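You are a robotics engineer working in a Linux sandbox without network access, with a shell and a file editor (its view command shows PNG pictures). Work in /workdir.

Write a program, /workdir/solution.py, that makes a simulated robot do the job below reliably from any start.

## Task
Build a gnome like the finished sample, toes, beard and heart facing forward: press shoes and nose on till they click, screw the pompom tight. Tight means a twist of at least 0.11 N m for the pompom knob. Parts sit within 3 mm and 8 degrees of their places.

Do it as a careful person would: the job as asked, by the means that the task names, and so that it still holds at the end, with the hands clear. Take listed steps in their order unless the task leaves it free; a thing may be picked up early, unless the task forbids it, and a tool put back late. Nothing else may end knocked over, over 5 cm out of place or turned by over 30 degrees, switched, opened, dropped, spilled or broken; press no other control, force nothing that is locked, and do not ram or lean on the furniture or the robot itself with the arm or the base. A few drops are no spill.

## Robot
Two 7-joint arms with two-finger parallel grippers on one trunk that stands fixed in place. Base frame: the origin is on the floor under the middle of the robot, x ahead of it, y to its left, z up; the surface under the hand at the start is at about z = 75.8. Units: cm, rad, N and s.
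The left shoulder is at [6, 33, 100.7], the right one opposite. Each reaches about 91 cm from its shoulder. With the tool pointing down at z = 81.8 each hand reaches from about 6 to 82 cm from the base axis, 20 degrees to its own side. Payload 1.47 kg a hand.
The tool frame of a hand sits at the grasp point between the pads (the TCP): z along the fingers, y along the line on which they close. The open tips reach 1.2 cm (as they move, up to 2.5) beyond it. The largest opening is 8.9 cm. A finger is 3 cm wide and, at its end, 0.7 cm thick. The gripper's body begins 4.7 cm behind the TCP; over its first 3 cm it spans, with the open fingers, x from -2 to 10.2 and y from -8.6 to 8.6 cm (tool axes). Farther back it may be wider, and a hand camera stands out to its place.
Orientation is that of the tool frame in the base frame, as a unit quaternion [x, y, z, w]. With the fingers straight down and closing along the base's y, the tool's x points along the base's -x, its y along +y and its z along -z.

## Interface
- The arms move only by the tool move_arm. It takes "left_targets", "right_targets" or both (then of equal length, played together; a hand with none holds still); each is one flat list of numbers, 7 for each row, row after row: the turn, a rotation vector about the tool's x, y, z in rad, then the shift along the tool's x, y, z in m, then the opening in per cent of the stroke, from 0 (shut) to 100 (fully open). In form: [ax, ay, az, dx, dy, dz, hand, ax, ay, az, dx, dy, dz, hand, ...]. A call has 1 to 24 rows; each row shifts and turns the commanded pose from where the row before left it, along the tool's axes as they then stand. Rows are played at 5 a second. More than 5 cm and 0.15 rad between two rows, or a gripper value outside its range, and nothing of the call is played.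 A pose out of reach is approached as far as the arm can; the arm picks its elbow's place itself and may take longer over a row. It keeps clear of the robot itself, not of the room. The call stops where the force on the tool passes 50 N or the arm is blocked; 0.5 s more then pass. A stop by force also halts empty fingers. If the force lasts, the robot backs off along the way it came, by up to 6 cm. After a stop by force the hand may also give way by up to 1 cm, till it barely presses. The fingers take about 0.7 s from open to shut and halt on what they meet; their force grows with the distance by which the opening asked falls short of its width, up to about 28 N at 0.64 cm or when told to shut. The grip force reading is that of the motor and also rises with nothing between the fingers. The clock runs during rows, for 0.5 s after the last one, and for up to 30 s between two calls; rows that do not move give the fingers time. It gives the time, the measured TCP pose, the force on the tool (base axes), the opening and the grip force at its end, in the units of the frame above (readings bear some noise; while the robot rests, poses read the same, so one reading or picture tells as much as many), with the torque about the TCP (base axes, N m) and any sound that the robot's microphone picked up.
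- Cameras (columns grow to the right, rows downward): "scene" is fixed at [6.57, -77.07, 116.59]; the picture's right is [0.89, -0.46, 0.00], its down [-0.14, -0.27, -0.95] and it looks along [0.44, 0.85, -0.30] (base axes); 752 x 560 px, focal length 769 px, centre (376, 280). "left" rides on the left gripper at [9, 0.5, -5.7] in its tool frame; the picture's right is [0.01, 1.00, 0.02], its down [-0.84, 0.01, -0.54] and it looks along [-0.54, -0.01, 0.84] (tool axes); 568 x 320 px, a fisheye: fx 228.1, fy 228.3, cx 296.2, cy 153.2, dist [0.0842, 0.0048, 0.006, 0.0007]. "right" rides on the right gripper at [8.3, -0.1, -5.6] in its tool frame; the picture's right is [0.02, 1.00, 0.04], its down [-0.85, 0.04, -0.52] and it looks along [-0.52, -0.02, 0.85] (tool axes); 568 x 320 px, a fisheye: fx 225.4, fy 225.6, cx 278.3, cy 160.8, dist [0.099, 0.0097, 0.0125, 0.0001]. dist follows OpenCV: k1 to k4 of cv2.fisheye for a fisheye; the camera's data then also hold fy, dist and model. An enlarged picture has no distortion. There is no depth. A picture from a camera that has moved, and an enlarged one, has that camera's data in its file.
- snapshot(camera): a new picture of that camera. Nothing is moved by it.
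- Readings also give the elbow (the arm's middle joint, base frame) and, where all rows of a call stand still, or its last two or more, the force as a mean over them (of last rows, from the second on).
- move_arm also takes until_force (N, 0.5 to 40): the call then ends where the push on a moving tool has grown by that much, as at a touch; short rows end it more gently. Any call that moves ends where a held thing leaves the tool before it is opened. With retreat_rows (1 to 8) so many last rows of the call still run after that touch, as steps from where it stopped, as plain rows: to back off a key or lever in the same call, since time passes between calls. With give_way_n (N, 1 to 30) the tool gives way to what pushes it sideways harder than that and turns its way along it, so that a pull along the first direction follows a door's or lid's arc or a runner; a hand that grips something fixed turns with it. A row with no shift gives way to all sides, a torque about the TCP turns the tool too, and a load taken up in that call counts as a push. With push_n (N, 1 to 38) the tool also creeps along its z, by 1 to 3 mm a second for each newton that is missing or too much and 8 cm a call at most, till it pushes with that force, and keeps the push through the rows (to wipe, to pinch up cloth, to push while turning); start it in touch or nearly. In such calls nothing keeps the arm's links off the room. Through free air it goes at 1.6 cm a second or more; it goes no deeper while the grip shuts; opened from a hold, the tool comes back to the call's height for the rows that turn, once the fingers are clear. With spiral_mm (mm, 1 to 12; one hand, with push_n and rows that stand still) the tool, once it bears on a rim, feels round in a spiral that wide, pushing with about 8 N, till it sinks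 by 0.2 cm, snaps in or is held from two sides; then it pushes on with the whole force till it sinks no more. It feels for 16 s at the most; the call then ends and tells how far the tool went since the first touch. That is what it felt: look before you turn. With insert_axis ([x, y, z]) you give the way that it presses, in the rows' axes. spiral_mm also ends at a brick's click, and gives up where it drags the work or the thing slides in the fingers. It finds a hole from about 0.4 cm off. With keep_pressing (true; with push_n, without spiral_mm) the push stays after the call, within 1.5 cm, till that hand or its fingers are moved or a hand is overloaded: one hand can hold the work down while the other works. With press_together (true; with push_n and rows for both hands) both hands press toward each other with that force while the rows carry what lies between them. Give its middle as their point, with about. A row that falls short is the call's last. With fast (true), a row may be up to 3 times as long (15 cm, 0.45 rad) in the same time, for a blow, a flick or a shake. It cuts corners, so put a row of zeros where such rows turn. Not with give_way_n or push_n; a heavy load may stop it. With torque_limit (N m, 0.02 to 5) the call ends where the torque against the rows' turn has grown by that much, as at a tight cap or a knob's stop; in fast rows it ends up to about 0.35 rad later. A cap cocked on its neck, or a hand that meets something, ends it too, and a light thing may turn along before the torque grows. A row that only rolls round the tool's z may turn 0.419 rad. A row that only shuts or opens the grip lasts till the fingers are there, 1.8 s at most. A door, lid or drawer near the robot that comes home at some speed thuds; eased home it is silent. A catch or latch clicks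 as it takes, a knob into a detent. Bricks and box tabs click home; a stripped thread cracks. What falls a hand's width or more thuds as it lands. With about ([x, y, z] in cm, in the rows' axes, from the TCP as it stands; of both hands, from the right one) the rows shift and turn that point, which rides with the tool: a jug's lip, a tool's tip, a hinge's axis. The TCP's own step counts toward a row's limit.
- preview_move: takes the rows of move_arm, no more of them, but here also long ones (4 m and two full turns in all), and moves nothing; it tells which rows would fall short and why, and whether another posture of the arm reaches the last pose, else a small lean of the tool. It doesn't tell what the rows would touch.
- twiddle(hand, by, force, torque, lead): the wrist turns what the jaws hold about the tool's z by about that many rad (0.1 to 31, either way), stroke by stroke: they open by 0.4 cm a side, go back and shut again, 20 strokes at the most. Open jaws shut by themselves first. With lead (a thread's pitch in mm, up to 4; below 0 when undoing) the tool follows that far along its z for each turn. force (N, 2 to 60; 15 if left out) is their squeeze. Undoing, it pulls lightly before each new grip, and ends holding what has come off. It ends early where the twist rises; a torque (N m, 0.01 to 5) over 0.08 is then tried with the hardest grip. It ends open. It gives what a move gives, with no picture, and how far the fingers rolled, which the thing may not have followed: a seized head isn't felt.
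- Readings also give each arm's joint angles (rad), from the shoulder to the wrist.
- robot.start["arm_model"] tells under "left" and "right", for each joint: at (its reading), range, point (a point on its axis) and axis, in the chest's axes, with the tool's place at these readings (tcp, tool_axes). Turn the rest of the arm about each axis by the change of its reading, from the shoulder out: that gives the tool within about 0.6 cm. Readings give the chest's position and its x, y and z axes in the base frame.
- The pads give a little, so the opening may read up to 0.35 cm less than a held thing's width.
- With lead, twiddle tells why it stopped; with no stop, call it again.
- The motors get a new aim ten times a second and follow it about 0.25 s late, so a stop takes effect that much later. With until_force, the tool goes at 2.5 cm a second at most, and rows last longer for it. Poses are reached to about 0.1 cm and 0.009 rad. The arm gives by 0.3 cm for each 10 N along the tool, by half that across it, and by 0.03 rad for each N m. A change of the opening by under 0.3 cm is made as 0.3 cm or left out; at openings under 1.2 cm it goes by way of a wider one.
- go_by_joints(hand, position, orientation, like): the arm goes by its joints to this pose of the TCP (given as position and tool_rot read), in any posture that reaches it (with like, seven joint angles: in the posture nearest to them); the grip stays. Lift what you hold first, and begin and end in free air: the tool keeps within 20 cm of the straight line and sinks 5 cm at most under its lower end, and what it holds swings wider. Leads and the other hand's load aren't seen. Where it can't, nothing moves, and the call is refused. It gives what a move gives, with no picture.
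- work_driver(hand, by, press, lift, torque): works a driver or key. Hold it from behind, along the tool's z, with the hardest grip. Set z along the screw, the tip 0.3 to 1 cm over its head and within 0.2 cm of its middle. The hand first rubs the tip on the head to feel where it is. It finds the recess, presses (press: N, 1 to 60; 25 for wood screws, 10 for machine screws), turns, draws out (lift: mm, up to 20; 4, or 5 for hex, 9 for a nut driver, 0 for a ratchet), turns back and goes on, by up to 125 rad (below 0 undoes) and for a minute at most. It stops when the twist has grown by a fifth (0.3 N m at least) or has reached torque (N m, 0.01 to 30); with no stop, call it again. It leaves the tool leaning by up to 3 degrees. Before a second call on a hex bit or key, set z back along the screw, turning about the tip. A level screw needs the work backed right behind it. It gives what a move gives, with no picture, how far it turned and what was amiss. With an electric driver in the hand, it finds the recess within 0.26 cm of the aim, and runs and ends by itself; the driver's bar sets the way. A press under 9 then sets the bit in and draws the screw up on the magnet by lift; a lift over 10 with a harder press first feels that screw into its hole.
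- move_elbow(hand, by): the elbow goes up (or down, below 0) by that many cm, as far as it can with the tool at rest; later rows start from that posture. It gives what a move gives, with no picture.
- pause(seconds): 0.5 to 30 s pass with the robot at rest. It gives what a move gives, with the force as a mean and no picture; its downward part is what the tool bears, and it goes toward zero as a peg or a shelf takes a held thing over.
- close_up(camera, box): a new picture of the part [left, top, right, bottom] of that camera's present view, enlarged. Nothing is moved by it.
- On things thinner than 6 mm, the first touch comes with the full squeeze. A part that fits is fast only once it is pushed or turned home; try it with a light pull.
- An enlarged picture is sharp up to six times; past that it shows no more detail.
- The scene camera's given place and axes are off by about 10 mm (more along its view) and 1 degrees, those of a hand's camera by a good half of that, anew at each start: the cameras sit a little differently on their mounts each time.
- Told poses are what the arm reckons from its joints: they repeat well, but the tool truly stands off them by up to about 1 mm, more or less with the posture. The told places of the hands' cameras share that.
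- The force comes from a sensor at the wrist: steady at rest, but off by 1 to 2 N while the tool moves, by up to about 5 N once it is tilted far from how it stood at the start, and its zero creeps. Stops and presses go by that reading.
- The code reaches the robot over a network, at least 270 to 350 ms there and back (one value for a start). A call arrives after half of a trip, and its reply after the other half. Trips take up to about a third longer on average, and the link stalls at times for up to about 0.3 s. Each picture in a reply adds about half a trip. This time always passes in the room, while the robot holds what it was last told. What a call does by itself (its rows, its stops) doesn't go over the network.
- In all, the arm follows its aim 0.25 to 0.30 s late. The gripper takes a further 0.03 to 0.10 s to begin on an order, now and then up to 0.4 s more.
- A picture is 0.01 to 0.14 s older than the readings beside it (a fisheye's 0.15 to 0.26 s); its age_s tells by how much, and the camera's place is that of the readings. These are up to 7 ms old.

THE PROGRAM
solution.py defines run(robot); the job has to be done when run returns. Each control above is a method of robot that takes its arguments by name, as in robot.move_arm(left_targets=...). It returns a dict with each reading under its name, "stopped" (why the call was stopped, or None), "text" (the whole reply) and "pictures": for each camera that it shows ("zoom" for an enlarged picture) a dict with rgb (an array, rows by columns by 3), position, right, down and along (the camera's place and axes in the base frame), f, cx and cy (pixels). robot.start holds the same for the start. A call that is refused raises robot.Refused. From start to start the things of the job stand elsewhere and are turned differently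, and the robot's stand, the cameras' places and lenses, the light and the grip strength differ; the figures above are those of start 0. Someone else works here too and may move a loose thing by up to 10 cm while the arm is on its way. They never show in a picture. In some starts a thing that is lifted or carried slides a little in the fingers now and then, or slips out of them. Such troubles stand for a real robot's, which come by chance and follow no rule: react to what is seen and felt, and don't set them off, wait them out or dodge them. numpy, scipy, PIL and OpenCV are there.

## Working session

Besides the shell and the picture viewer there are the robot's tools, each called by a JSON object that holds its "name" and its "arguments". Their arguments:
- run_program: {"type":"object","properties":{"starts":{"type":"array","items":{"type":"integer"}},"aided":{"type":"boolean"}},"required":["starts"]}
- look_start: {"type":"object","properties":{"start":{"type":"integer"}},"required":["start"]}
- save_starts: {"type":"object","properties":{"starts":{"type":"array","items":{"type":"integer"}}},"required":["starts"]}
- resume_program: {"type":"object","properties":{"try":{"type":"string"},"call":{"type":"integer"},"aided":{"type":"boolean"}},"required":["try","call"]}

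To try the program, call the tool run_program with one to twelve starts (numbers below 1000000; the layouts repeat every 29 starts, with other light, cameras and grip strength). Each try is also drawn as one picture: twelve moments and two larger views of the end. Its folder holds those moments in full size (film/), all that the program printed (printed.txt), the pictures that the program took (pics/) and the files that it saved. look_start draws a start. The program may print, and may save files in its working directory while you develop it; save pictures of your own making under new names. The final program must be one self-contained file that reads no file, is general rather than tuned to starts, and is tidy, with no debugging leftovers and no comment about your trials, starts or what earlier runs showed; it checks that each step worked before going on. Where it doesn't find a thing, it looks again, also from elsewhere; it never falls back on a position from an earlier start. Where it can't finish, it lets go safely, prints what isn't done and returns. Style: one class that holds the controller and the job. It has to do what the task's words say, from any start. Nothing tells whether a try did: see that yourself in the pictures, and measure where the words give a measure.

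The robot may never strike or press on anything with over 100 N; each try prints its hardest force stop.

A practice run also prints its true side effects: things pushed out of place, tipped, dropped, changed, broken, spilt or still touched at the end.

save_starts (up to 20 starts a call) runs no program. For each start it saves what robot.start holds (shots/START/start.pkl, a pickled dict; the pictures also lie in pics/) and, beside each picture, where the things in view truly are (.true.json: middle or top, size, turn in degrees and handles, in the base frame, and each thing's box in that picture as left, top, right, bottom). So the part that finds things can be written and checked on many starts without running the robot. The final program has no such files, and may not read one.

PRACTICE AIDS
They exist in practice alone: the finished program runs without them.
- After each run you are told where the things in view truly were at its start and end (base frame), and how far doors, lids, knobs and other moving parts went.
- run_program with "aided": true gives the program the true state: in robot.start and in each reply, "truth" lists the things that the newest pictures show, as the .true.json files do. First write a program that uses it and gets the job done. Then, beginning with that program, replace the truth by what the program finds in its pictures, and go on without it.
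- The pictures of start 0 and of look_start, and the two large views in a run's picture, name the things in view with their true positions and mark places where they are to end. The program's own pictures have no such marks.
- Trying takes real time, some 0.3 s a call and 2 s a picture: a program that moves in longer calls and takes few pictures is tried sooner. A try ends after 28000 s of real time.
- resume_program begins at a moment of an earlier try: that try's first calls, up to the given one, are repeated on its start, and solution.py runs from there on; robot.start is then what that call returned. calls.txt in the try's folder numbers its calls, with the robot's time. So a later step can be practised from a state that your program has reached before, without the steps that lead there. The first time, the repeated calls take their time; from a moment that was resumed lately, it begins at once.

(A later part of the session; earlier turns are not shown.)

```bash
cd /workdir; ls; ls dev; wc -l dev/*.py
```

```text
all.txt
dev
lib_truth.py
mont.py
pics
runs
shots
solution.py
start0
aid.py
core.py
det.py
drop.py
drops.py
e1.py
e2.py
e3.py
ed.py
geo.py
job.py
ld.py
lg.sh
mini.py
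mk.sh
mkreplay.py
mkres.py
mock.py
old
rundev.py
st.py
t_carve.py
t_col.py
t_det.py
t_dev.py
t_id.py
t_meet.py
t_plan.py
t_refit.py
t_refit2.py
t_right.py
t_route.py
t_s.py
t_shape.py
t_shape2.py
t_sup.py
t_sup2.py
vis.py
x1.py
x2.py
x3.py
x4.py
   106 dev/aid.py
   216 dev/core.py
   124 dev/det.py
    27 dev/drop.py
     1 dev/drops.py
   414 dev/e1.py
    21 dev/e2.py
   283 dev/e3.py
     4 dev/ed.py
   146 dev/geo.py
  1016 dev/job.py
    87 dev/ld.py
    16 dev/mini.py
    12 dev/mkreplay.py
    16 dev/mkres.py
    62 dev/mock.py
     5 dev/rundev.py
    16 dev/st.py
    15 dev/t_carve.py
    23 dev/t_col.py
    22 dev/t_det.py
     6 dev/t_dev.py
    27 dev/t_id.py
    11 dev/t_meet.py
    17 dev/t_plan.py
    15 dev/t_refit.py
     6 dev/t_refit2.py
    25 dev/t_right.py
    11 dev/t_route.py
     3 dev/t_s.py
    38 dev/t_shape.py
    13 dev/t_shape2.py
    25 dev/t_sup.py
    22 dev/t_sup2.py
   178 dev/vis.py
    10 dev/x1.py
    22 dev/x2.py
    15 dev/x3.py
     2 dev/x4.py
  3078 total
```

```bash
cd /workdir/dev; sed -n 1,380p job.py
```

```text
LEVER = np.array([55, 55, 35, 45, 25, 28, 12])
TOUR = [(-20, 36, -45, 30, 0), (-22, 12, 35, 42, 0), (-11, 2, 100, 10, 10), (-13, 12, 165, 0, 0),
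        (8, 10, 180, 5, -15), (8, 34, 200, 8, 15), (-14, 38, 190, 0, 0), (-8, 28, 265, 22, -10)]
THINGS = ("base", "sample", "hat", "body", "beard", "heart", "pompom", "nose", "shoe1", "shoe2", "stand")
CLICKING = {"shoe1", "shoe2", "nose"}
FEELING = [yawed(137.5 * k) @ (0.095 * k ** 0.5, 0, 0) for k in range(14)]
SPARE = 1.8
BORNE = 0.6
TIGHT = 0.16
OFF_HEART = backed(4.5)
OFF_TABLE = backed(5, 3)
UPRIGHT = {"beard": (0.6, 0, 0.8), "heart": (-1, 0, 0)}
Reach = namedtuple("Reach", "cost hand grasp pose way joints before", defaults=[None] * 4)

def cheapest(reaches):
    return min(reaches, key=lambda reach: reach.cost, default=None)

def holds(grasps, hands=HANDS):
    return [Reach(grasp.cost, hand, grasp) for hand in hands for grasp in grasps]

def host(name):
    return "beard" if name == "nose" else "base"

class Trouble(Exception):
    """A step did not go as planned."""

class OutOfReach(Trouble):
    """An arm did not get to where it was sent."""

class Lost(Trouble):
    """A thing is nowhere to be seen."""

class Refusal(Trouble):
    """The robot refused a call."""

class GnomeBuilder:
    def __init__(self, robot):
        self.robot, self.state = robot, robot.start
        self.arm = {hand: read_arm(robot.start, hand) for hand in HANDS}
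        self.aim = {hand: self.tool(hand) for hand in HANDS}
        self.exit = dict(self.aim)
        self.opening = dict.fromkeys(HANDS, FULL)
        self.lens = {hand: robot.start["pictures"][hand] for hand in HANDS}
        self.mount = {hand: inverse(self.tool(hand)) @ told_pose(self.lens[hand]) for hand in HANDS}
        self.fix, self.edge = {}, {}
        self.table = self.floor = TABLE
        self.parent = dict.fromkeys(THINGS)
        self.local = dict.fromkeys(THINGS, NOWHERE)
        self.clutter, self.bench, self.watcher = np.zeros((0, 3)), None, None
        self.faults, self.surveyed, self.snags = Counter(), False, {hand: [] for hand in HANDS}
        self.swell, self.clicks, self.clicked, self.done = {}, 0, set(), set()

    # ---- what is where

    def tool(self, hand):
        return frame(self.state[hand + "_position"], Rotation.from_quat(self.state[hand + "_tool_rot"]).as_matrix())

    def joints(self, hand):
        return np.array(self.state[hand + "_joint angles"])

    def width(self, hand):
        return self.state[hand + "_grip_width"]

    def force(self, hand):
        return np.array(self.state[hand + "_contact_force"])

    def twist(self, hand):
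        return -self.tool(hand)[:3, 2] @ self.state[hand + "_ft_torque"]

    def pads(self, hand):
        """The tool's frame, moved to where the fingers hold things."""
        return self.tool(hand) @ frame((0, 0, fingertip(self.width(hand)) - 0.8))

    def pose(self, name):
        if name is None or name in HANDS:
            return self.tool(name) if name else np.eye(4)
        return self.pose(self.parent[name]) @ self.local[name]

    def attach(self, name, parent, pose=None):
        self.local[name] = inverse(self.pose(parent)) @ (self.pose(name) if pose is None else pose)
        self.parent[name] = parent

    def missing(self):
        return [name for name in THINGS if kind(name) in LOOKS and self.parent[name] is None and np.allclose(self.local[name], NOWHERE)]

    def family(self, name):
        """The thing and all that rides on it."""
        return [name] + [member for child in THINGS if self.parent[child] == name for member in self.family(child)]

    def load(self, hand):
        return self.family(hand)[1:]

    def others(self, *names):
        return [thing for thing in THINGS if not any(thing in self.family(name) for name in names)]

    def pieces(self, names, origin=None):
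        back = inverse(self.pose(origin))
        return [moved(piece, back @ self.pose(name)) for name in names for piece in SHAPES[kind(name)]]

    def solids(self, names):
        return self.pieces(names) + [moved(piece, self.pose(name)) for name in names for piece in BULK.get(name, [])]

    def surface(self, names, origin=None):
        back = inverse(self.pose(origin))
        return np.vstack([np.zeros((0, 3))] + [carry(back @ self.pose(name), SKINS[kind(name)]) for name in names])

    def obstacles(self, *without):
        return cKDTree(np.vstack([self.clutter, self.surface(self.others(*without))]))

    def seat(self, name):
        return self.pose(host(name)) @ SEATS[name]

    def seated(self, name):
        """The right pose for the part that is nearest to its present one."""
        off, period = inverse(self.seat(name)) @ self.pose(name), 360 / SYMMETRY[kind(name)]
        return self.seat(name) @ frame(rotation=yawed(yaw_of(off) if period < 90 else period * round(yaw_of(off) / period)))

    def height(self, name):
        """How far the part is short of its seat."""
        return (inverse(self.seat(name)) @ self.pose(name))[2, 3]

    def fallen(self, name):
        return self.parent[name] is None and kind(name) in ROLLING_GRASPS and self.pose(name)[2, 2] < 0.94

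    def on_stand(self, name):
        return name == "beard" and self.parent[name] is None and self.pose(name)[2, 3] > self.table + 6

    def holding(self, name, pose):
        """The tool pose that brings the held part to that pose."""
        return pose @ inverse(self.local[name])

    # ---- moving

    def call(self, control, **arguments):
        try:
            self.state = getattr(self.robot, control)(**arguments)
        except self.robot.Refused as refusal:
            raise Refusal(refusal)
        self.clicks += "snap" in str(self.state.get("heard"))
        return self.state["stopped"]

    def check_grips(self):
        for hand in HANDS:
            if self.load(hand) and (self.width(hand) < 0.25 or "(%s hand): the held thing left" % hand in str(self.state["stopped"])):
                name = self.load(hand)[0]
                self.attach(name, None, NOWHERE)
                raise Trouble("the %s slipped out" % kind(name))

    def play(self, hand, rows, goal, rest=1, **options):
        """Plays rows that lead to the goal; tells whether a limit among the options ended them."""
        rows, stopped = [[*row, 100 * self.opening[hand] / FULL] for row in rows + [[0] * 6] * rest], None
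        while rows and not stopped:
            stopped = self.call("move_arm", **{hand + "_targets": np.ravel(rows[:24]).tolist()}, **options)
            del rows[:24]
        short = np.linalg.norm((goal - self.tool(hand))[:3, 3]) > 0.8 + 0.15 * np.linalg.norm(self.force(hand))
        self.aim[hand] = self.tool(hand) if stopped or short or "push_n" in options else goal
        if stopped:
            self.aim[OTHER[hand]] = self.tool(OTHER[hand])
        self.check_grips()
        if short and not stopped:
            self.snags[hand].append(self.joints(hand))
        if (stopped or short) and not options:
            raise Trouble(stopped) if stopped else OutOfReach("the %s arm falls short" % hand)
        return bool(stopped or short)

    def move(self, hand, goal, step=2.5, **options):
        """A straight move of the tool."""
        begin = self.aim[hand]
        shift, twist = (goal - begin)[:3, 3] @ begin[:3, :3], turn_of(begin[:3, :3].T @ goal[:3, :3])
        count = int(np.ceil(max(np.linalg.norm(shift) / step, np.linalg.norm(twist) / 0.12, 1e-6)))
        return self.play(hand, [[*twist / count, *shift / count / 100 @ turn(twist * k / count)] for k in range(count)], goal, **options)

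    def settle(self, hand, goal):
        """Moves to the goal and works off what the joints fall short by, at the held part if there is one."""
        point = self.local[self.load(hand)[0]][:3, 3] if self.load(hand) else np.zeros(3)
        self.glide(hand, goal)
        for _ in range(3):
            miss = carry(goal, point) - carry(self.tool(hand), point)
            if np.linalg.norm(miss) < 0.06:
                break
            self.move(hand, shifted(self.aim[hand], 0.7 * miss))

    def glide(self, hand, goal):
        """A straight move that gives up when the hand keeps meeting something."""
        if all(self.move(hand, goal, step=1, rest=0, until_force=limit) for limit in (8, 8, 11, 15)):
            self.snags[hand].append(self.joints(hand))
            raise Trouble("something is in the %s hand's way" % hand)

    def feed(self, hand, goal, limit, step=0.2):
        """Steps toward the goal, giving way sideways, till the push reaches the limit or a click is heard; gives the push."""
        begin, zero, clicks = self.aim[hand], self.force(hand), self.clicks
        way, aside = (goal - begin)[:3, 3], np.zeros(3)
        for share in np.linspace(0, 1, 2 + int(np.linalg.norm(way) / step))[1:]:
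            self.move(hand, shifted(begin, share * way + aside), rest=0)
            push = (zero - self.force(hand)) @ unit(way)
            if push > limit or self.clicks > clicks:
                break
            aside = np.clip(aside + 0.025 * (self.force(hand) - zero + push * unit(way)), -0.4, 0.4)
        return push

    def ease(self, hand):
        """Stops pushing."""
        self.move(hand, frame(self.tool(hand)[:3, 3], self.aim[hand][:3, :3]))

    def grip(self, hand, opening):
        self.opening[hand] = min(opening, FULL)
        self.play(hand, [], self.aim[hand])
        return self.width(hand)

    def posed(self, hand, joints):
        """The tool's poses in these postures, with the hand (7) and the arm as rough balls."""
        tools, points, axes = forward(self.arm[hand], joints)
        return tools, np.concatenate([place_balls(tools, ROUGH_HAND), arm_balls(tools, points, axes, self.arm[hand].side)], 1)

    def body_gap(self, hand, balls):
        """The least gap from the posed arm to the other arm, and from its hand to its own upper arm."""
        neighbour = self.posed(OTHER[hand], self.joints(OTHER[hand]))[1][0]
        neighbour[19:22, 3] += 5.5
        return np.minimum(ball_gap(balls, neighbour), ball_gap(balls[:, :7], balls[:, 19:]))

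    def clearance(self, hand, joints, tree):
        """The least gap between the arm, with what it holds, and all else, in each posture."""
        tools, balls = self.posed(hand, joints)
        load = thinned(self.surface(self.load(hand), hand), 1.0)
        fine = np.vstack([*hand_balls(round(self.width(hand), 1)), np.c_[load, np.full(len(load), 0.3)]])
        return np.minimum(room(np.concatenate([place_balls(tools, fine), balls[:, 7:19]], 1), tree, self.floor), self.body_gap(hand, balls))

    def clear_to(self, hand, goal):
        """Whether the short straight way to the goal is free and within reach."""
        (joints,), (reached,) = solve_joints(self.arm[hand], goal[None], [self.joints(hand)], 12)
        gaps = self.clearance(hand, np.linspace(self.joints(hand), joints, 4), self.obstacles(hand))
        return reached and comfort(self.arm[hand], joints) > 0.03 and gaps.min() > min(gaps[0] - 0.2, 1.2)

    def route(self, hand, goal):
        """Joint-space way points to the goal posture that keep clear of everything."""
        arm, here, tree = self.arm[hand], self.joints(hand), self.obstacles(hand)
        ends = np.minimum(self.clearance(hand, np.array([here, goal]), tree) - 0.3, 2.5)

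        def clear(way):
            path = np.vstack([np.linspace(a, b, 2 + int(np.abs((b - a) * LEVER).sum() / 2.5)) for a, b in zip(way, way[1:])])
            gone = np.cumsum(np.r_[0, np.abs(np.diff(path, axis=0) * LEVER).sum(1)])
            need = np.minimum(np.minimum(ends[0] + 0.05 * gone, ends[1] + 0.05 * (gone[-1] - gone)), 2.5)
            return all((self.clearance(hand, path[::skip], tree) >= need[::skip]).all() for skip in (6, 1))

        ways, chance, back = [], np.random.default_rng(0), np.array([0, -1, 0, 0, 0, 0, 0])
        low = np.maximum(arm.low + 0.1, [-9, -1.05, -9, -9, -9, -9, -9])
        for scale in np.linspace(0.15, 1.1, 600):
            vias = [end + chance.uniform(0, 0.35) * (other - end) + scale * chance.normal(0.3 * back, 0.2) for end, other in ((here, goal), (goal, here))]
            ways.append([here, *np.clip(vias, low, arm.high - 0.1), goal])
        lengths = np.linalg.norm(np.diff(forward(arm, np.vstack(ways))[0][:, :3, 3].reshape(-1, 4, 3), axis=1), axis=2)
        lengths += 0.3 * np.linalg.norm(np.diff(ways, axis=1) * LEVER, axis=2)
        for way in [[here, goal]] + [ways[k] for k in lengths.sum(1).argsort()]:
            if clear(way):
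                return way
        raise Trouble("no clear way for the %s arm" % hand)

    def travel(self, hand, goal, posture=None):
        """Goes through free air to the goal, in a posture like the given one."""
        arm, self.watcher = self.arm[hand], None
        (posture,), (reached,) = posture_for(arm, goal[None]) if posture is None else solve_joints(arm, goal[None], [posture], 15)
        if not reached:
            raise Trouble("out of the %s arm's reach" % hand)
        way = self.route(hand, posture)
        hops = [q for a, b in zip(way, way[1:]) for q in np.linspace(a, b, 2 + int(np.abs((b - a) * LEVER).sum() / 90))[1:]]
        for pose, joints in zip([*forward(arm, np.array(hops))[0][:-1], goal], hops):
            try:
                self.hop(hand, pose, joints)
            finally:
                self.exit[hand] = self.aim[hand]

    def hop(self, hand, pose, joints):
        """One leg of a route; where the robot will not go by its joints, the hand feels its way along the same line."""
        try:
            stopped = self.call("go_by_joints", hand=hand, position=pose[:3, 3].tolist(), like=joints.tolist(),
                                orientation=Rotation.from_matrix(pose[:3, :3]).as_quat().tolist())
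        except Refusal:
            for via in [*forward(self.arm[hand], np.linspace(self.joints(hand), joints, 5)[1:-1])[0], pose]:
                self.glide(hand, via)
            return
        self.aim[hand] = self.tool(hand) if stopped else pose
        self.check_grips()
        if stopped:
            raise Trouble(stopped)

    def withdraw(self, hand):
        """Takes the hand back to free air the way it came."""
        try:
            if not np.allclose(self.aim[hand], self.exit[hand]):
                self.move(hand, self.exit[hand], step=1.2, rest=0)
        except OutOfReach:
            self.exit[hand] = self.aim[hand]

    def park(self, hand):
        side = self.arm[hand].side
        rest = frame([30, 44 * side, self.table + 36], pointing(-90 * side))
        self.withdraw(hand)
        if np.linalg.norm(self.tool(hand) - rest) > 2:
            self.travel(hand, rest)

    # ---- looking

    def blockers(self, hand):
        """What of the robot may hide something from the hand's camera."""
        other = OTHER[hand]
        links = map(ball_blocker, self.posed(other, self.joints(other))[1][0, 7:20])
        return [*hand_blockers(self.tool(hand), self.width(hand))[6:], *hand_blockers(self.tool(other), self.width(other)), *links]

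    def picture(self, hand, middle, half):
        """An enlarged picture of a square of the hand camera's view."""
        shot = self.robot.close_up(camera=hand, box=np.r_[middle - half, middle + half].tolist())["pictures"]["zoom"]
        pose = told_pose(shot) @ self.fix.get(hand, np.eye(4))
        return View(shot["rgb"], pose, shot["f"], np.array([shot["cx"], shot["cy"]]) - 0.5, self.blockers(hand))

    def look(self, hand, points, margin):
        """An enlarged picture that holds the points with that margin, as far as the lens sees."""
        lens, camera = self.lens[hand], self.tool(hand) @ self.mount[hand] @ self.fix[hand]
        local = carry(inverse(camera), points)
        angle = np.arctan2(np.hypot(local[:, 0], local[:, 1]), local[:, 2])
        bent = angle * np.polyval([*lens["dist"][::-1], 1], angle ** 2)
        pixels = unit(local[:, :2]) * bent[:, None] * lens["f"] + [lens["cx"], lens["cy"]]
        pad, size = lens["f"] * margin / np.linalg.norm(local, axis=1, keepdims=True), np.array(lens["rgb"].shape[1::-1])
        low, high = np.clip((pixels - pad).min(0), 0, size), np.clip((pixels + pad).max(0), 0, size)
        half = np.clip((high - low).max() / 2, 35, 150)
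        return self.picture(hand, np.clip((low + high) / 2, half, size - half), half)

    def look_twice(self, hand, name):
        """Pictures of the thing from either side of where the hand is, as far as there is room."""
        middle, points, views = self.aim[hand], self.surface(self.family(name)), []
        depth = carry(inverse(middle), points)[:, 2]
        points = points[depth > min(-2, np.median(depth))]
        for stand in [stand if self.clear_to(hand, stand) else middle for stand in (middle @ frame((0, -3, 0)), middle @ frame((0, 3, 0)))]:
            self.move(hand, stand)
            views.append(self.look(hand, points, 1.5))
        self.move(hand, middle, rest=0)
        return views

    def look_together(self, hand, points, margin):
        """The hand's picture of the points, and the other hand's if it is watching."""
        views = [self.look(hand, points, margin)]
        if self.watcher is not None:
            view = self.look(OTHER[hand], points, margin)
            views.append(view._replace(pose=shifted(view.pose, self.watcher)))
        return views

    def watch(self, hand, names, points, headings, elevation=40):
        """Takes the empty hand to where it sees these points of the things, if it can along one of the headings."""
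        covers, tools, costs = self.solids(self.others(*names)) + self.blockers(hand)[8:], [], []
        for heading, slant, distance in product(range(0, 360, 20), (65, 50, 35, 15), (22, 30, 40)):
            eye, rotation = points.mean(0) - distance * pointing(heading, slant)[:, 2], pointing(heading, slant - 42)
            aside = min(abs((heading - wanted + 180) % 360 - 180) for wanted in headings)
            tools.append(frame(eye - rotation @ self.mount[hand][:3, 3], rotation))
            unseen = hidden(eye, points, covers) | (unit(points - eye) @ pointing(heading, slant - 5)[:, 2] < 0.9)
            costs.append(8 * unseen.mean() + aside / 25 + abs(90 - slant - elevation) / 25 + distance / 25)
        awkward, joints = self.run_cost(hand, np.array(tools), np.array(tools), FULL, self.obstacles())
        balls = self.posed(hand, joints)[1]
        costs = costs + awkward + 4 * penalty(self.body_gap(hand, balls) - 6, 5) + 4 * penalty(room(balls[:, :19], self.obstacles(), self.floor) - 1, 4)
        if costs.min() == np.inf:
            raise Trouble("the %s hand gets no sight of the %s" % (hand, kind(names[0])))
        self.grip(hand, FULL)
        self.travel(hand, tools[costs.argmin()], joints[costs.argmin()])
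        self.move(hand, self.aim[hand], rest=0)

    def post_watcher(self, name):
        """Has the free hand watch the held part from the side, with its camera placed against the part."""
        holder = self.parent[name]
        hand, pads = OTHER[holder], self.pads(holder)
        across = yaw_of(pads @ frame(rotation=yawed(90)))
        self.watch(hand, [name], carry(self.pose(name), np.outer([-0.5, -0.3, 0, 0.5, SKINS[kind(name)][:, 2].max()], UP)), [across, across + 180], 30)
        fit = self.refine(name, [self.look(hand, self.surface(self.family(name)), 1.5)], [0.04] * 3 + [0.2] * 3 + [0.01], pads)
        if fit.support > 0.6:
            self.watcher = (pads - fit.pose @ inverse(self.pose(name)) @ pads)[:3, 3]

    def covered(self, views, name):
        """The views with all else as what may hide the thing."""
        others = self.solids(self.others(name, *self.missing())) + [moved(piece, self.pose("heart")) for piece in BULK["heart"]]
        return [view._replace(covers=view.covers + others) for view in views]

    def refine(self, name, views, spread, about, swell=0.0, guesses=()):
        """Fits the thing to the views near where it is thought to be; if it is not there, farther off and near the guesses."""
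        shape, views = self.pieces(self.family(name), name), self.covered(views, name)
```

```bash
cd /workdir/dev; sed -n 380,720p job.py
```

```text
        shape, views = self.pieces(self.family(name), name), self.covered(views, name)
        best, guesses = fit_pose(shape, self.pose(name), views, spread, about, swell), chain([self.pose(name)], guesses)
        while best.support < 0.78 and (guess := next(guesses, None)) is not None:
            fit = fit_pose(shape, guess, views, np.r_[2.5 * np.array(spread[:6]), spread[6]], about, swell)
            best = fit if fit.support > best.support + 0.07 else best
        return best

    def turned_round(self, name, views):
        """Yields the likeliest pose of a part that may have turned on its seat."""
        if self.parent[name] == "base" and SYMMETRY[kind(name)] < 3:
            poses = [self.seat(name) @ frame(rotation=yawed(yaw)) for yaw in range(0, 360, 6)]
            yield likeliest(self.covered(views, name), self.pieces(self.family(name), name), poses)[0]

    def measure(self, name, views):
        """Places the thing anew by the views; one that they hardly show stays as it is."""
        turning = 0.001 if SYMMETRY[kind(name)] > 2 and not self.fallen(name) else 0.03 if name == "base" else 0.08
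        leaning = 0.02 if self.parent[name] in HANDS or name == "heart" else 0.003
        if name == "base":
            self.attach(name, None, frame(self.pose(name)[:3, 3], yawed(yaw_of(self.pose(name)))))
        about = self.pose(name) if self.parent[name] else frame(self.surface([name]).mean(0))
        fit = self.refine(name, views, [leaning, leaning, turning, 0.3, 0.3, 0.15, 0.01], about, guesses=self.turned_round(name, views))
        if fit.length < 3:
            return
        if fit.support < 0.5:
            raise Trouble("the %s is not where it was" % kind(name))
        self.attach(name, self.parent[name], fit.pose)

    def glance(self, hand):
        """Makes sure, from where the hand is, that nobody has moved one of the tall things since the last survey."""
        for name in () if self.surveyed else ("base", "body", "hat"):
            if self.parent[name] is None:
                view = self.look(hand, self.surface(self.family(name)), 1.5)
                fit = self.refine(name, [view], [0.002] * 3 + [0.2] * 3 + [0.01], self.pose(name))
                if fit.length > 12 and fit.support < 0.3:
                    raise Trouble("the %s is not where it was" % name)

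    def check_hold(self, name, fresh=False, views=()):
        """Finds how the part sits in the fingers: a fresh grip centres and turns it, later it may slide between the pads."""
        hand, points = self.parent[name], self.surface(self.family(name))
        about, spread = self.pads(hand), [0.015, 0.04, 0.04, 0.12, 0.02, 0.12, 0.002]
        slides = [about[:3, [0, 2]] @ (4.5 * step[:2]) for step in FEELING[2:]]
        slides += [-drop * UP for drop in np.arange(2, 0.6 * (points[:, 2].max() - about[2, 3]) + 1.2, 0.7)]
        if fresh:
            about[:3, :3] = yawed(yaw_of(about @ frame(rotation=yawed(90))) - 90)
            spread, slides, self.swell[name] = [0.01, 0.01, 0.1, 0.03, 0.1, 0.03, 0.03], [], 0.0
        fit = self.refine(name, [*self.look_together(hand, points, 1.2), *views], spread, about, self.swell[name],
                          [shifted(self.pose(name), slide) for slide in slides])
        if fit.support < 0.45:
            raise Trouble("the %s is not in the hand as it should be" % kind(name))
        self.attach(name, hand, fit.pose)
        self.swell[name] = fit.swell

    def sight(self, name):
        """Places the held part and the mouth of its seat against each other by close pictures of both."""
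        mouth = self.seat(name) @ frame((0, 0, ENTRIES[kind(name)]))
        views = self.look_together(self.parent[name], mouth[None, :3, 3], 2.2)
        self.check_hold(name, views=views)
        fit = self.refine(host(name), views, [0.001, 0.001, 0.001, 0.08, 0.08, 0.03, 0.01], mouth)
        if fit.support > 0.6:
            self.attach(host(name), self.parent[host(name)], fit.pose)

    def overlook(self, hand, x, y, heading, slant, roll):
        """A wide picture from high up, looking `slant` degrees from straight down; from nearer by if x is out of reach."""
        arm, lens = self.arm[hand], self.lens[hand]
        rotation = pointing(arm.side * heading, slant - 32, arm.side * roll)
        tool = frame([x, arm.side * y, self.table + 40] - rotation @ self.mount[hand][:3, 3], rotation)
        tools = np.array([shifted(tool, (-back, 0, 0)) for back in (0, 4, -4, 8, -8, 12, 16, 20)])
        joints, reached = posture_for(arm, tools)
        easy = reached & (comfort(arm, joints) > 0.1) & (self.body_gap(hand, self.posed(hand, joints)[1]) > 3)
        self.travel(hand, tools[easy.argmax()])
        self.move(hand, self.aim[hand], rest=0)
        return self.picture(hand, np.array([lens["cx"], lens["cy"]]), 140)

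    def tour(self, hand, ahead):
        """Pictures of the hand's half of the table; its first tour also calibrates its camera."""
        self.grip(hand, FULL)
        if hand not in self.edge:
            self.edge[hand] = np.clip(mat_edge(self.overlook(hand, 40, 15, 20, 40, 0), self.table), 52, 80)
        views = [self.overlook(hand, self.edge[hand] + ahead + x, *rest) for x, *rest in TOUR]
        self.park(hand)
        if hand not in self.fix:
            self.fix[hand], mat = calibrate(views, self.table)
            self.table = np.median(mat[:, 2]) - MAT
            views = [view._replace(pose=view.pose @ self.fix[hand]) for view in views]
        return views

    def identify(self, name, views):
        """Seeks a missing thing in the views."""
        look, shape, views, found = LOOKS[kind(name)], self.pieces(self.family(name), name), self.covered(views, name), []
        for rest in RESTS.get(name, [np.eye(4)]):
            for score, point in blobs(views, look.patches, self.table + carry(rest, look.mark)[2])[:3]:
                if score > max([look.merit] + [merit for merit, _ in found]):
                    fit = recognise(views, name, shape, rest, point)
                    found.append((score * fit.support ** 2, fit.pose))
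        merit, pose = max(found, key=lambda entry: entry[0], default=(0, None))
        if merit > look.merit:
            self.attach(name, None, pose)

    def examine(self, name, point):
        """Looks from all round for the part near that point, where it may lie on any side; tells whether it is there."""
        hand, point, views = "left" if point[1] > 0 else "right", np.r_[point[:2], self.table], []
        self.attach(name, None, NOWHERE)
        for heading in (-45, -135, 135, 45):
            self.watch(hand, [name], carry(frame(point), lathe((1, 1.2), sides=4)), [self.arm[hand].side * heading], 35)
            views.append(self.look(hand, [point + UP], 2 + np.ptp(SKINS[kind(name)], axis=0).max() / 2))
        self.park(hand)
        fit = recognise_lying(self.covered(views, name), kind(name), self.pieces(self.family(name), name), point)
        if fit.support > 0.6:
            self.attach(name, None, fit.pose)
        return fit.support > 0.6

    def search(self, name, views, tried):
        """Seeks a part that was moved or has fallen: looks closely at the spots of its colour that are not tried yet."""
        height = 3 if name in ("body", "hat", "beard") else 1.2
        points = [point for _, point in blobs(self.covered(views, name), LOOKS[kind(name)].patches[-1:], self.table + height)]
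        for point in [point for point in points if all(np.linalg.norm(point - old) > 2 for old in tried)][:3]:
            tried.append(point)
            try:
                if self.examine(name, point):
                    return
            except Trouble as trouble:
                print(trouble)

    def survey(self):
        """Looks the table over, again and again from elsewhere till every thing is found."""
        views, first, tried = [], self.bench is None, {name: [] for name in THINGS}
        for ahead in (0, 6, -8):
            for hand in HANDS:
                self.park(hand)
            self.floor = self.table + 25
            views += [view for hand in HANDS for view in self.tour(hand, ahead)]
            for name in self.others("stand", *self.missing(), *self.done):
                try:
                    self.measure(name, facing(views, self.pose(name)[:3, 3])[:5])
                except Trouble:
                    self.attach(name, None, NOWHERE)
            for name in self.missing():
                if first or name in ("base", "sample", "beard", "heart"):
                    self.identify(name, views)
            self.floor = self.table + 9
            for name in self.missing():
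                if kind(name) in LYING and not {"base", "sample"} & set(self.missing()) and (ahead or not first):
                    self.search(name, views, tried[name])
            if not self.missing():
                break
        self.floor = self.table
        if set(self.missing()) - {"sample"}:
            raise Lost("cannot find: " + ", ".join(self.missing()))
        if self.on_stand("beard"):
            self.attach("stand", None, self.pose("beard"))
        if self.bench is None:
            self.bench = ConvexHull([self.pose(name)[:2, 3] for name in self.others("sample")]).equations
        self.clutter, self.surveyed = carve(views, self.solids(THINGS), self.table, self.spots(2)[:, :2]), True

    # ---- planning

    def run_cost(self, hand, lows, highs, opening, tree):
        """How awkward the straight run between each pair of tool poses is, and the posture to begin it in."""
        arm, cost = self.arm[hand], np.full(len(lows), np.inf)
        upper, reached = posture_for(arm, highs)
        lower, also = solve_joints(arm, lows, upper, 12)
        easy = np.minimum(comfort(arm, upper), comfort(arm, lower))
        keep = np.flatnonzero(reached & also & (easy > 0.05) & (np.abs(upper - lower).max(1) < 1.0))
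        if len(keep):
            body, fingers = hand_balls(round(opening, 1))
            gaps = []
            for share in (0, 0.2, 0.6, 1):
                tools, balls = self.posed(hand, lower[keep] + share * (upper - lower)[keep])
                tools[:, :3] = (lows + share * (highs - lows))[keep, :3]
                gaps.append([room(place_balls(tools, fingers), tree, self.table - 0.6), room(place_balls(tools, body), tree, self.table),
                             room(balls[:, 7:19], tree, self.table), self.body_gap(hand, balls)])
            finger, body, link, own = np.min(gaps, 0)
            passing = np.min([self.body_gap(hand, self.posed(hand, joints)[1]) for joints in np.linspace(self.joints(hand), upper[keep], 7)[3:]], 0)
            cost[keep] = (penalty(finger + 0.1, 1.2) + 3 * penalty(body - 0.3, 2.5) + 2 * penalty(link + 0.3, 3) + penalty(own, 4)
                          + 2 * penalty(easy[keep] - 0.05, 0.4) + 0.02 * np.abs(upper[keep, 6]) + 0.15 * np.maximum(10 - passing, 0))
        for snag in self.snags[hand]:
            cost += 3 * np.exp(-8 * np.minimum(*(((joints - snag) ** 2).sum(1) for joints in (lower, upper))))
        return cost, upper

    def extend(self, reaches, poses, way, tree, spare=SPARE):
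        """Goes on from each reach, in the same grasp, to the best of the part's poses; `way` leads from there to free air."""
        found = []
        for hand, width in sorted({(reach.hand, reach.grasp.width) for reach in reaches}):
            group = [reach for reach in reaches if (reach.hand, reach.grasp.width) == (hand, width)]
            lows = np.concatenate([poses @ reach.grasp.tool for reach in group])
            costs, postures = self.run_cost(hand, lows, way(lows), width + spare, tree)
            for reach, cost, joints in zip(group, costs.reshape(len(group), -1), postures.reshape(len(group), -1, 7)):
                k = cost.argmin()
                if cost[k] < np.inf:
                    found.append(Reach(reach.cost + cost[k], hand, reach.grasp, poses[k], way, joints[k], reach))
        return found

    def to_rest(self, name, reaches, pose):
        """Extends the reaches to the part lying in that pose."""
        rise = {"body": 6.5, "hat": 7.5, "beard": 7.0}.get(name, 5.5)
        return self.extend(reaches, alike(name, pose), backed(2, rise), self.obstacles(name))

    def to_seat(self, name, reaches):
        """Extends the reaches to the part's seat on the base."""
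        way = raised(max(ENTRIES[kind(name)] + 2.2, 3.4 if name == "pompom" else 6.0))
        tree = self.obstacles(name)
        gives = self.extend(reaches, alike(name, self.seat(name)), way, tree, 0.2)
        return [give for give in gives if name != "heart" or self.extend([give], give.pose[None], OFF_HEART, tree, 0.8)]

    def takes(self, name, grasps, hands=HANDS):
        """The ways to take up the part; one that is already on its seat is taken there."""
        return holds(grasps, hands) if self.parent[name] else self.to_rest(name, holds(grasps, hands), self.pose(name))

    def level_takes(self, name):
        """Further ways to take up a part that lies awkwardly."""
        grasps = level_grasps(kind(name), self.pose(name))
        return self.extend(holds(grasps), self.pose(name)[None], OFF_TABLE, self.obstacles(name))

    def spots(self, spacing):
        """Places on the table among those where the parts lay."""
        grid = GRID[::round(spacing / CELL), ::round(spacing / CELL)].reshape(-1, 2)
        grid = grid[(grid @ self.bench[:, :2].T + self.bench[:, 2]).max(1) < 0]
        return np.c_[grid, np.full(len(grid), self.table)]

    def open_spots(self, name):
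        """Yields a few spots with the most room round them."""
        spots = self.spots(2)
        space = np.minimum(self.obstacles(name).query(spots + UP)[0], 9) - 0.01 * np.linalg.norm(spots - self.pose(name)[:3, 3], axis=1)
        for _ in range(6):
            spot = spots[space.argmax()]
            space[np.linalg.norm(spots - spot, axis=1) < 9] = -9
            yield spot

    def rests(self, name):
        """Poses in which the part can be set down, each with a cost."""
        if name == "beard":
            return [(abs(yaw) / 60, self.pose("stand") @ frame(rotation=yawed(yaw))) for yaw in range(-90, 91, 15)]
        if name == "base":
            return [(0, frame((*self.pose(name)[:2, 3], self.table), yawed(yaw_of(self.pose(name)))))]
        tree, rest, rests = self.obstacles(name), RESTS.get(name, [np.eye(4)])[0], []
        rest = shifted(rest, -carry(rest, MIDDLES[kind(name)]) * [1, 1, 0])
        for spot in self.open_spots(name):
            for yaw in range(0, 360, 360 if SYMMETRY[kind(name)] > 2 else 45):
                pose = frame(spot, yawed(yaw)) @ rest
                rests.append((3 * penalty(tree.query(carry(pose, SKINS[kind(name)]))[0].min() - 1, 3), pose))
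        return [(cost, pose) for cost, pose in rests if cost < np.inf]

    def plan_rest(self, name, takes):
        """Where to set the part down, if possible so that it can go to its seat from there."""
        if name == "nose":
            holder = cheapest(self.takes("beard", NOSE_GRASPS))
            gives = holds(GRASPS[name], [OTHER[holder.hand]] if holder else HANDS)
        elif "nose" in set(self.family(name)) - self.clicked:
            gives = holds(SQUEEZING_GRASPS)
        else:
            gives = self.to_seat(name, holds(GRASPS[kind(name)])) if name in SEATS else []
        plans = []
        for cost, pose in self.rests(name):
            put = cheapest(self.to_rest(name, takes, pose))
            if put:
                onward = cheapest(self.to_rest(name, gives, pose))
                cost += onward.cost - 0.02 * self.arm[onward.hand].side * pose[1, 3] if onward else 20
                plans.append(put._replace(cost=cost + put.cost))
        return cheapest(plans) or self.plan_righting(name, takes)

    def plan_righting(self, name, takes):
        """How to set the part down as nearly upright as one of the grasps allows, if need be from just above the table."""
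        tree, plans = self.obstacles(name), []
        places = np.array([frame(spot, yawed(yaw)) for spot in self.open_spots(name) for yaw in range(0, 360, 45)])
        places = places[tree.query(places[:, :3, 3] + UP)[0] > np.ptp(SKINS[kind(name)][:, 0]) / 2 + 1.5]
        tools = np.array([frame(rotation=pointing(0, tilt)) for tilt in range(-72, 50, 4)])
        for take in takes if len(places) else ():
            poses = tools @ inverse(take.grasp.tool)
            body, fingers = ((place_balls(tools, balls) @ [0, 0, 1, -1]).min(1) for balls in hand_balls(take.grasp.width))
            bottom = (poses[:, 2, :3] @ SKINS[kind(name)].T).min(1) + poses[:, 2, 3]
            drop = np.maximum(bottom - np.minimum(fingers - 0.1, body - 1.2), 0)
            lean = np.arccos(np.clip(poses[:, 2, :3] @ UPRIGHT.get(name, UP), -1, 1))
            costs = 3 * lean + 4 * (lean > (0.8 if kind(name) == "shoe" else 0.4)) + drop ** 2
            k = costs.argmin()
            pose = shifted(poses[k], (drop[k] - bottom[k]) * UP - carry(poses[k], MIDDLES[kind(name)]) * [1, 1, 0])
            plans += self.extend([take._replace(cost=take.cost + costs[k])], places @ pose, OFF_TABLE, tree)
        if not plans:
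            raise Trouble("no hand can move the %s" % kind(name))
        return cheapest(plans)

    def seat_cost(self, name):
        """How awkward the part's seat is to get at; the hat covers the rod, so the pompom's seat counts with it."""
        give = cheapest(self.to_seat(name, holds(GRASPS[kind(name)])))
        return (give.cost if give else np.inf) + (self.seat_cost("pompom") if name == "hat" else 0)

    def plan_base(self, name):
        """A place close by for the base from which the part's seat is within reach."""
        home, tree, places = self.pose("base"), self.obstacles("base"), []
        for distance, heading, yaw in product((2.5, 4.2, 7), range(90, 271, 45), (0,) if SYMMETRY[kind(name)] > 2 else (0, 20, -20)):
            pose = shifted(home, yawed(heading) @ (distance, 0, 0)) @ frame(rotation=yawed(yaw))
            self.attach("base", None, pose)
            cost = penalty(tree.query(self.surface(["base"]))[0].min() - 0.5, 2) + (distance / 4) ** 3 / 2 + abs(yaw) / 40
            places.append((cost + self.seat_cost(name) if cost < np.inf else cost, pose))
        self.attach("base", None, home)
        cost, pose = min(places, key=lambda place: place[0])
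        put = cheapest(self.to_rest("base", self.takes("base", ROD_GRASPS), pose))
        if cost == np.inf or not put:
            raise Trouble("no hand reaches the seat of the %s" % kind(name))
        return put

    def plan_meeting(self):
        """How one hand holds up the beard and the other brings the nose to it; None for both if they cannot."""
        tree, best = self.obstacles("beard", "nose"), (np.inf, None, None)
        for holder, presser in OTHER.items():
            pairs = []
            for take, fetch, spin in product(self.takes("beard", NOSE_GRASPS, [holder]), self.takes("nose", GRASPS["nose"], [presser]), (0, 180)):
                nose = SEATS["nose"] @ frame(rotation=yawed(spin))
                first = place_balls(take.grasp.tool[None], np.vstack(hand_balls(take.grasp.width)))
                second = place_balls((nose @ fetch.grasp.tool)[None], np.vstack(hand_balls(fetch.grasp.width)))
                pairs.append((take.cost + fetch.cost + 2 * penalty(ball_gap(first, second)[0] - 0.4, 2) + spin / 900, take, fetch, nose))
            if not pairs:
                continue
            cost, take, fetch, nose = min(pairs, key=lambda pair: pair[0])
            places = np.array([frame(spot + height * UP, yawed(yaw - 90 * self.arm[holder].side) @ turn([0, -rad(pitch), 0]))
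                               for spot, height, yaw, pitch in product(self.spots(6), (9, 15, 22, 29), range(-50, 51, 25), (20, 45))])
            places = places[tree.query(places[:, :3, 3])[0] > 8]
            holding, first = self.run_cost(holder, places @ take.grasp.tool, shifted(places @ take.grasp.tool, 2 * UP), take.grasp.width, tree)
            pressing, second = self.run_cost(presser, places @ nose @ fetch.grasp.tool, places @ frame((6, 0, 0)) @ nose @ fetch.grasp.tool, fetch.grasp.width, tree)
            costs = cost + holding + pressing + 0.04 * (places[:, 2, 3] - self.table) - 0.5 * places[:, 2, 0]
            balls = self.posed(holder, first)[1]
            costs += penalty(ball_gap(balls[:, 7:], self.posed(presser, second)[1][:, 7:]) - 3, 6)
            if fetch.joints is not None:
                swept = np.vstack(self.posed(presser, np.linspace(self.joints(presser), fetch.joints, 7)[3:])[1])
                costs += 2 * penalty(ball_gap(balls, swept) - 5, 6)
            k = costs.argmin()
            if costs[k] < best[0]:
                best = (costs[k], Reach(0, holder, take.grasp, places[k], raised(0), first[k], take),
                        Reach(0, presser, fetch.grasp, places[k] @ nose, raised(6, places[k, :3, 0]), second[k], fetch))
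        return best[1:]

    # ---- handling

    def grasp(self, name, take):
        """Looks at the part from close by and takes hold of it."""
        hand, grasp = take.hand, take.grasp
        spare = 0.8 if self.parent[name] else SPARE
        self.attach(name, self.parent[name], min(alike(name, self.pose(name)), key=lambda pose: np.abs(pose - take.pose).sum()))
        self.grip(hand, grasp.width + spare)
        self.travel(hand, self.leaving(name, take.way)(take.pose @ grasp.tool), take.joints)
        self.measure(name, self.look_twice(hand, name))
        goal = self.pose(name) @ grasp.tool
```

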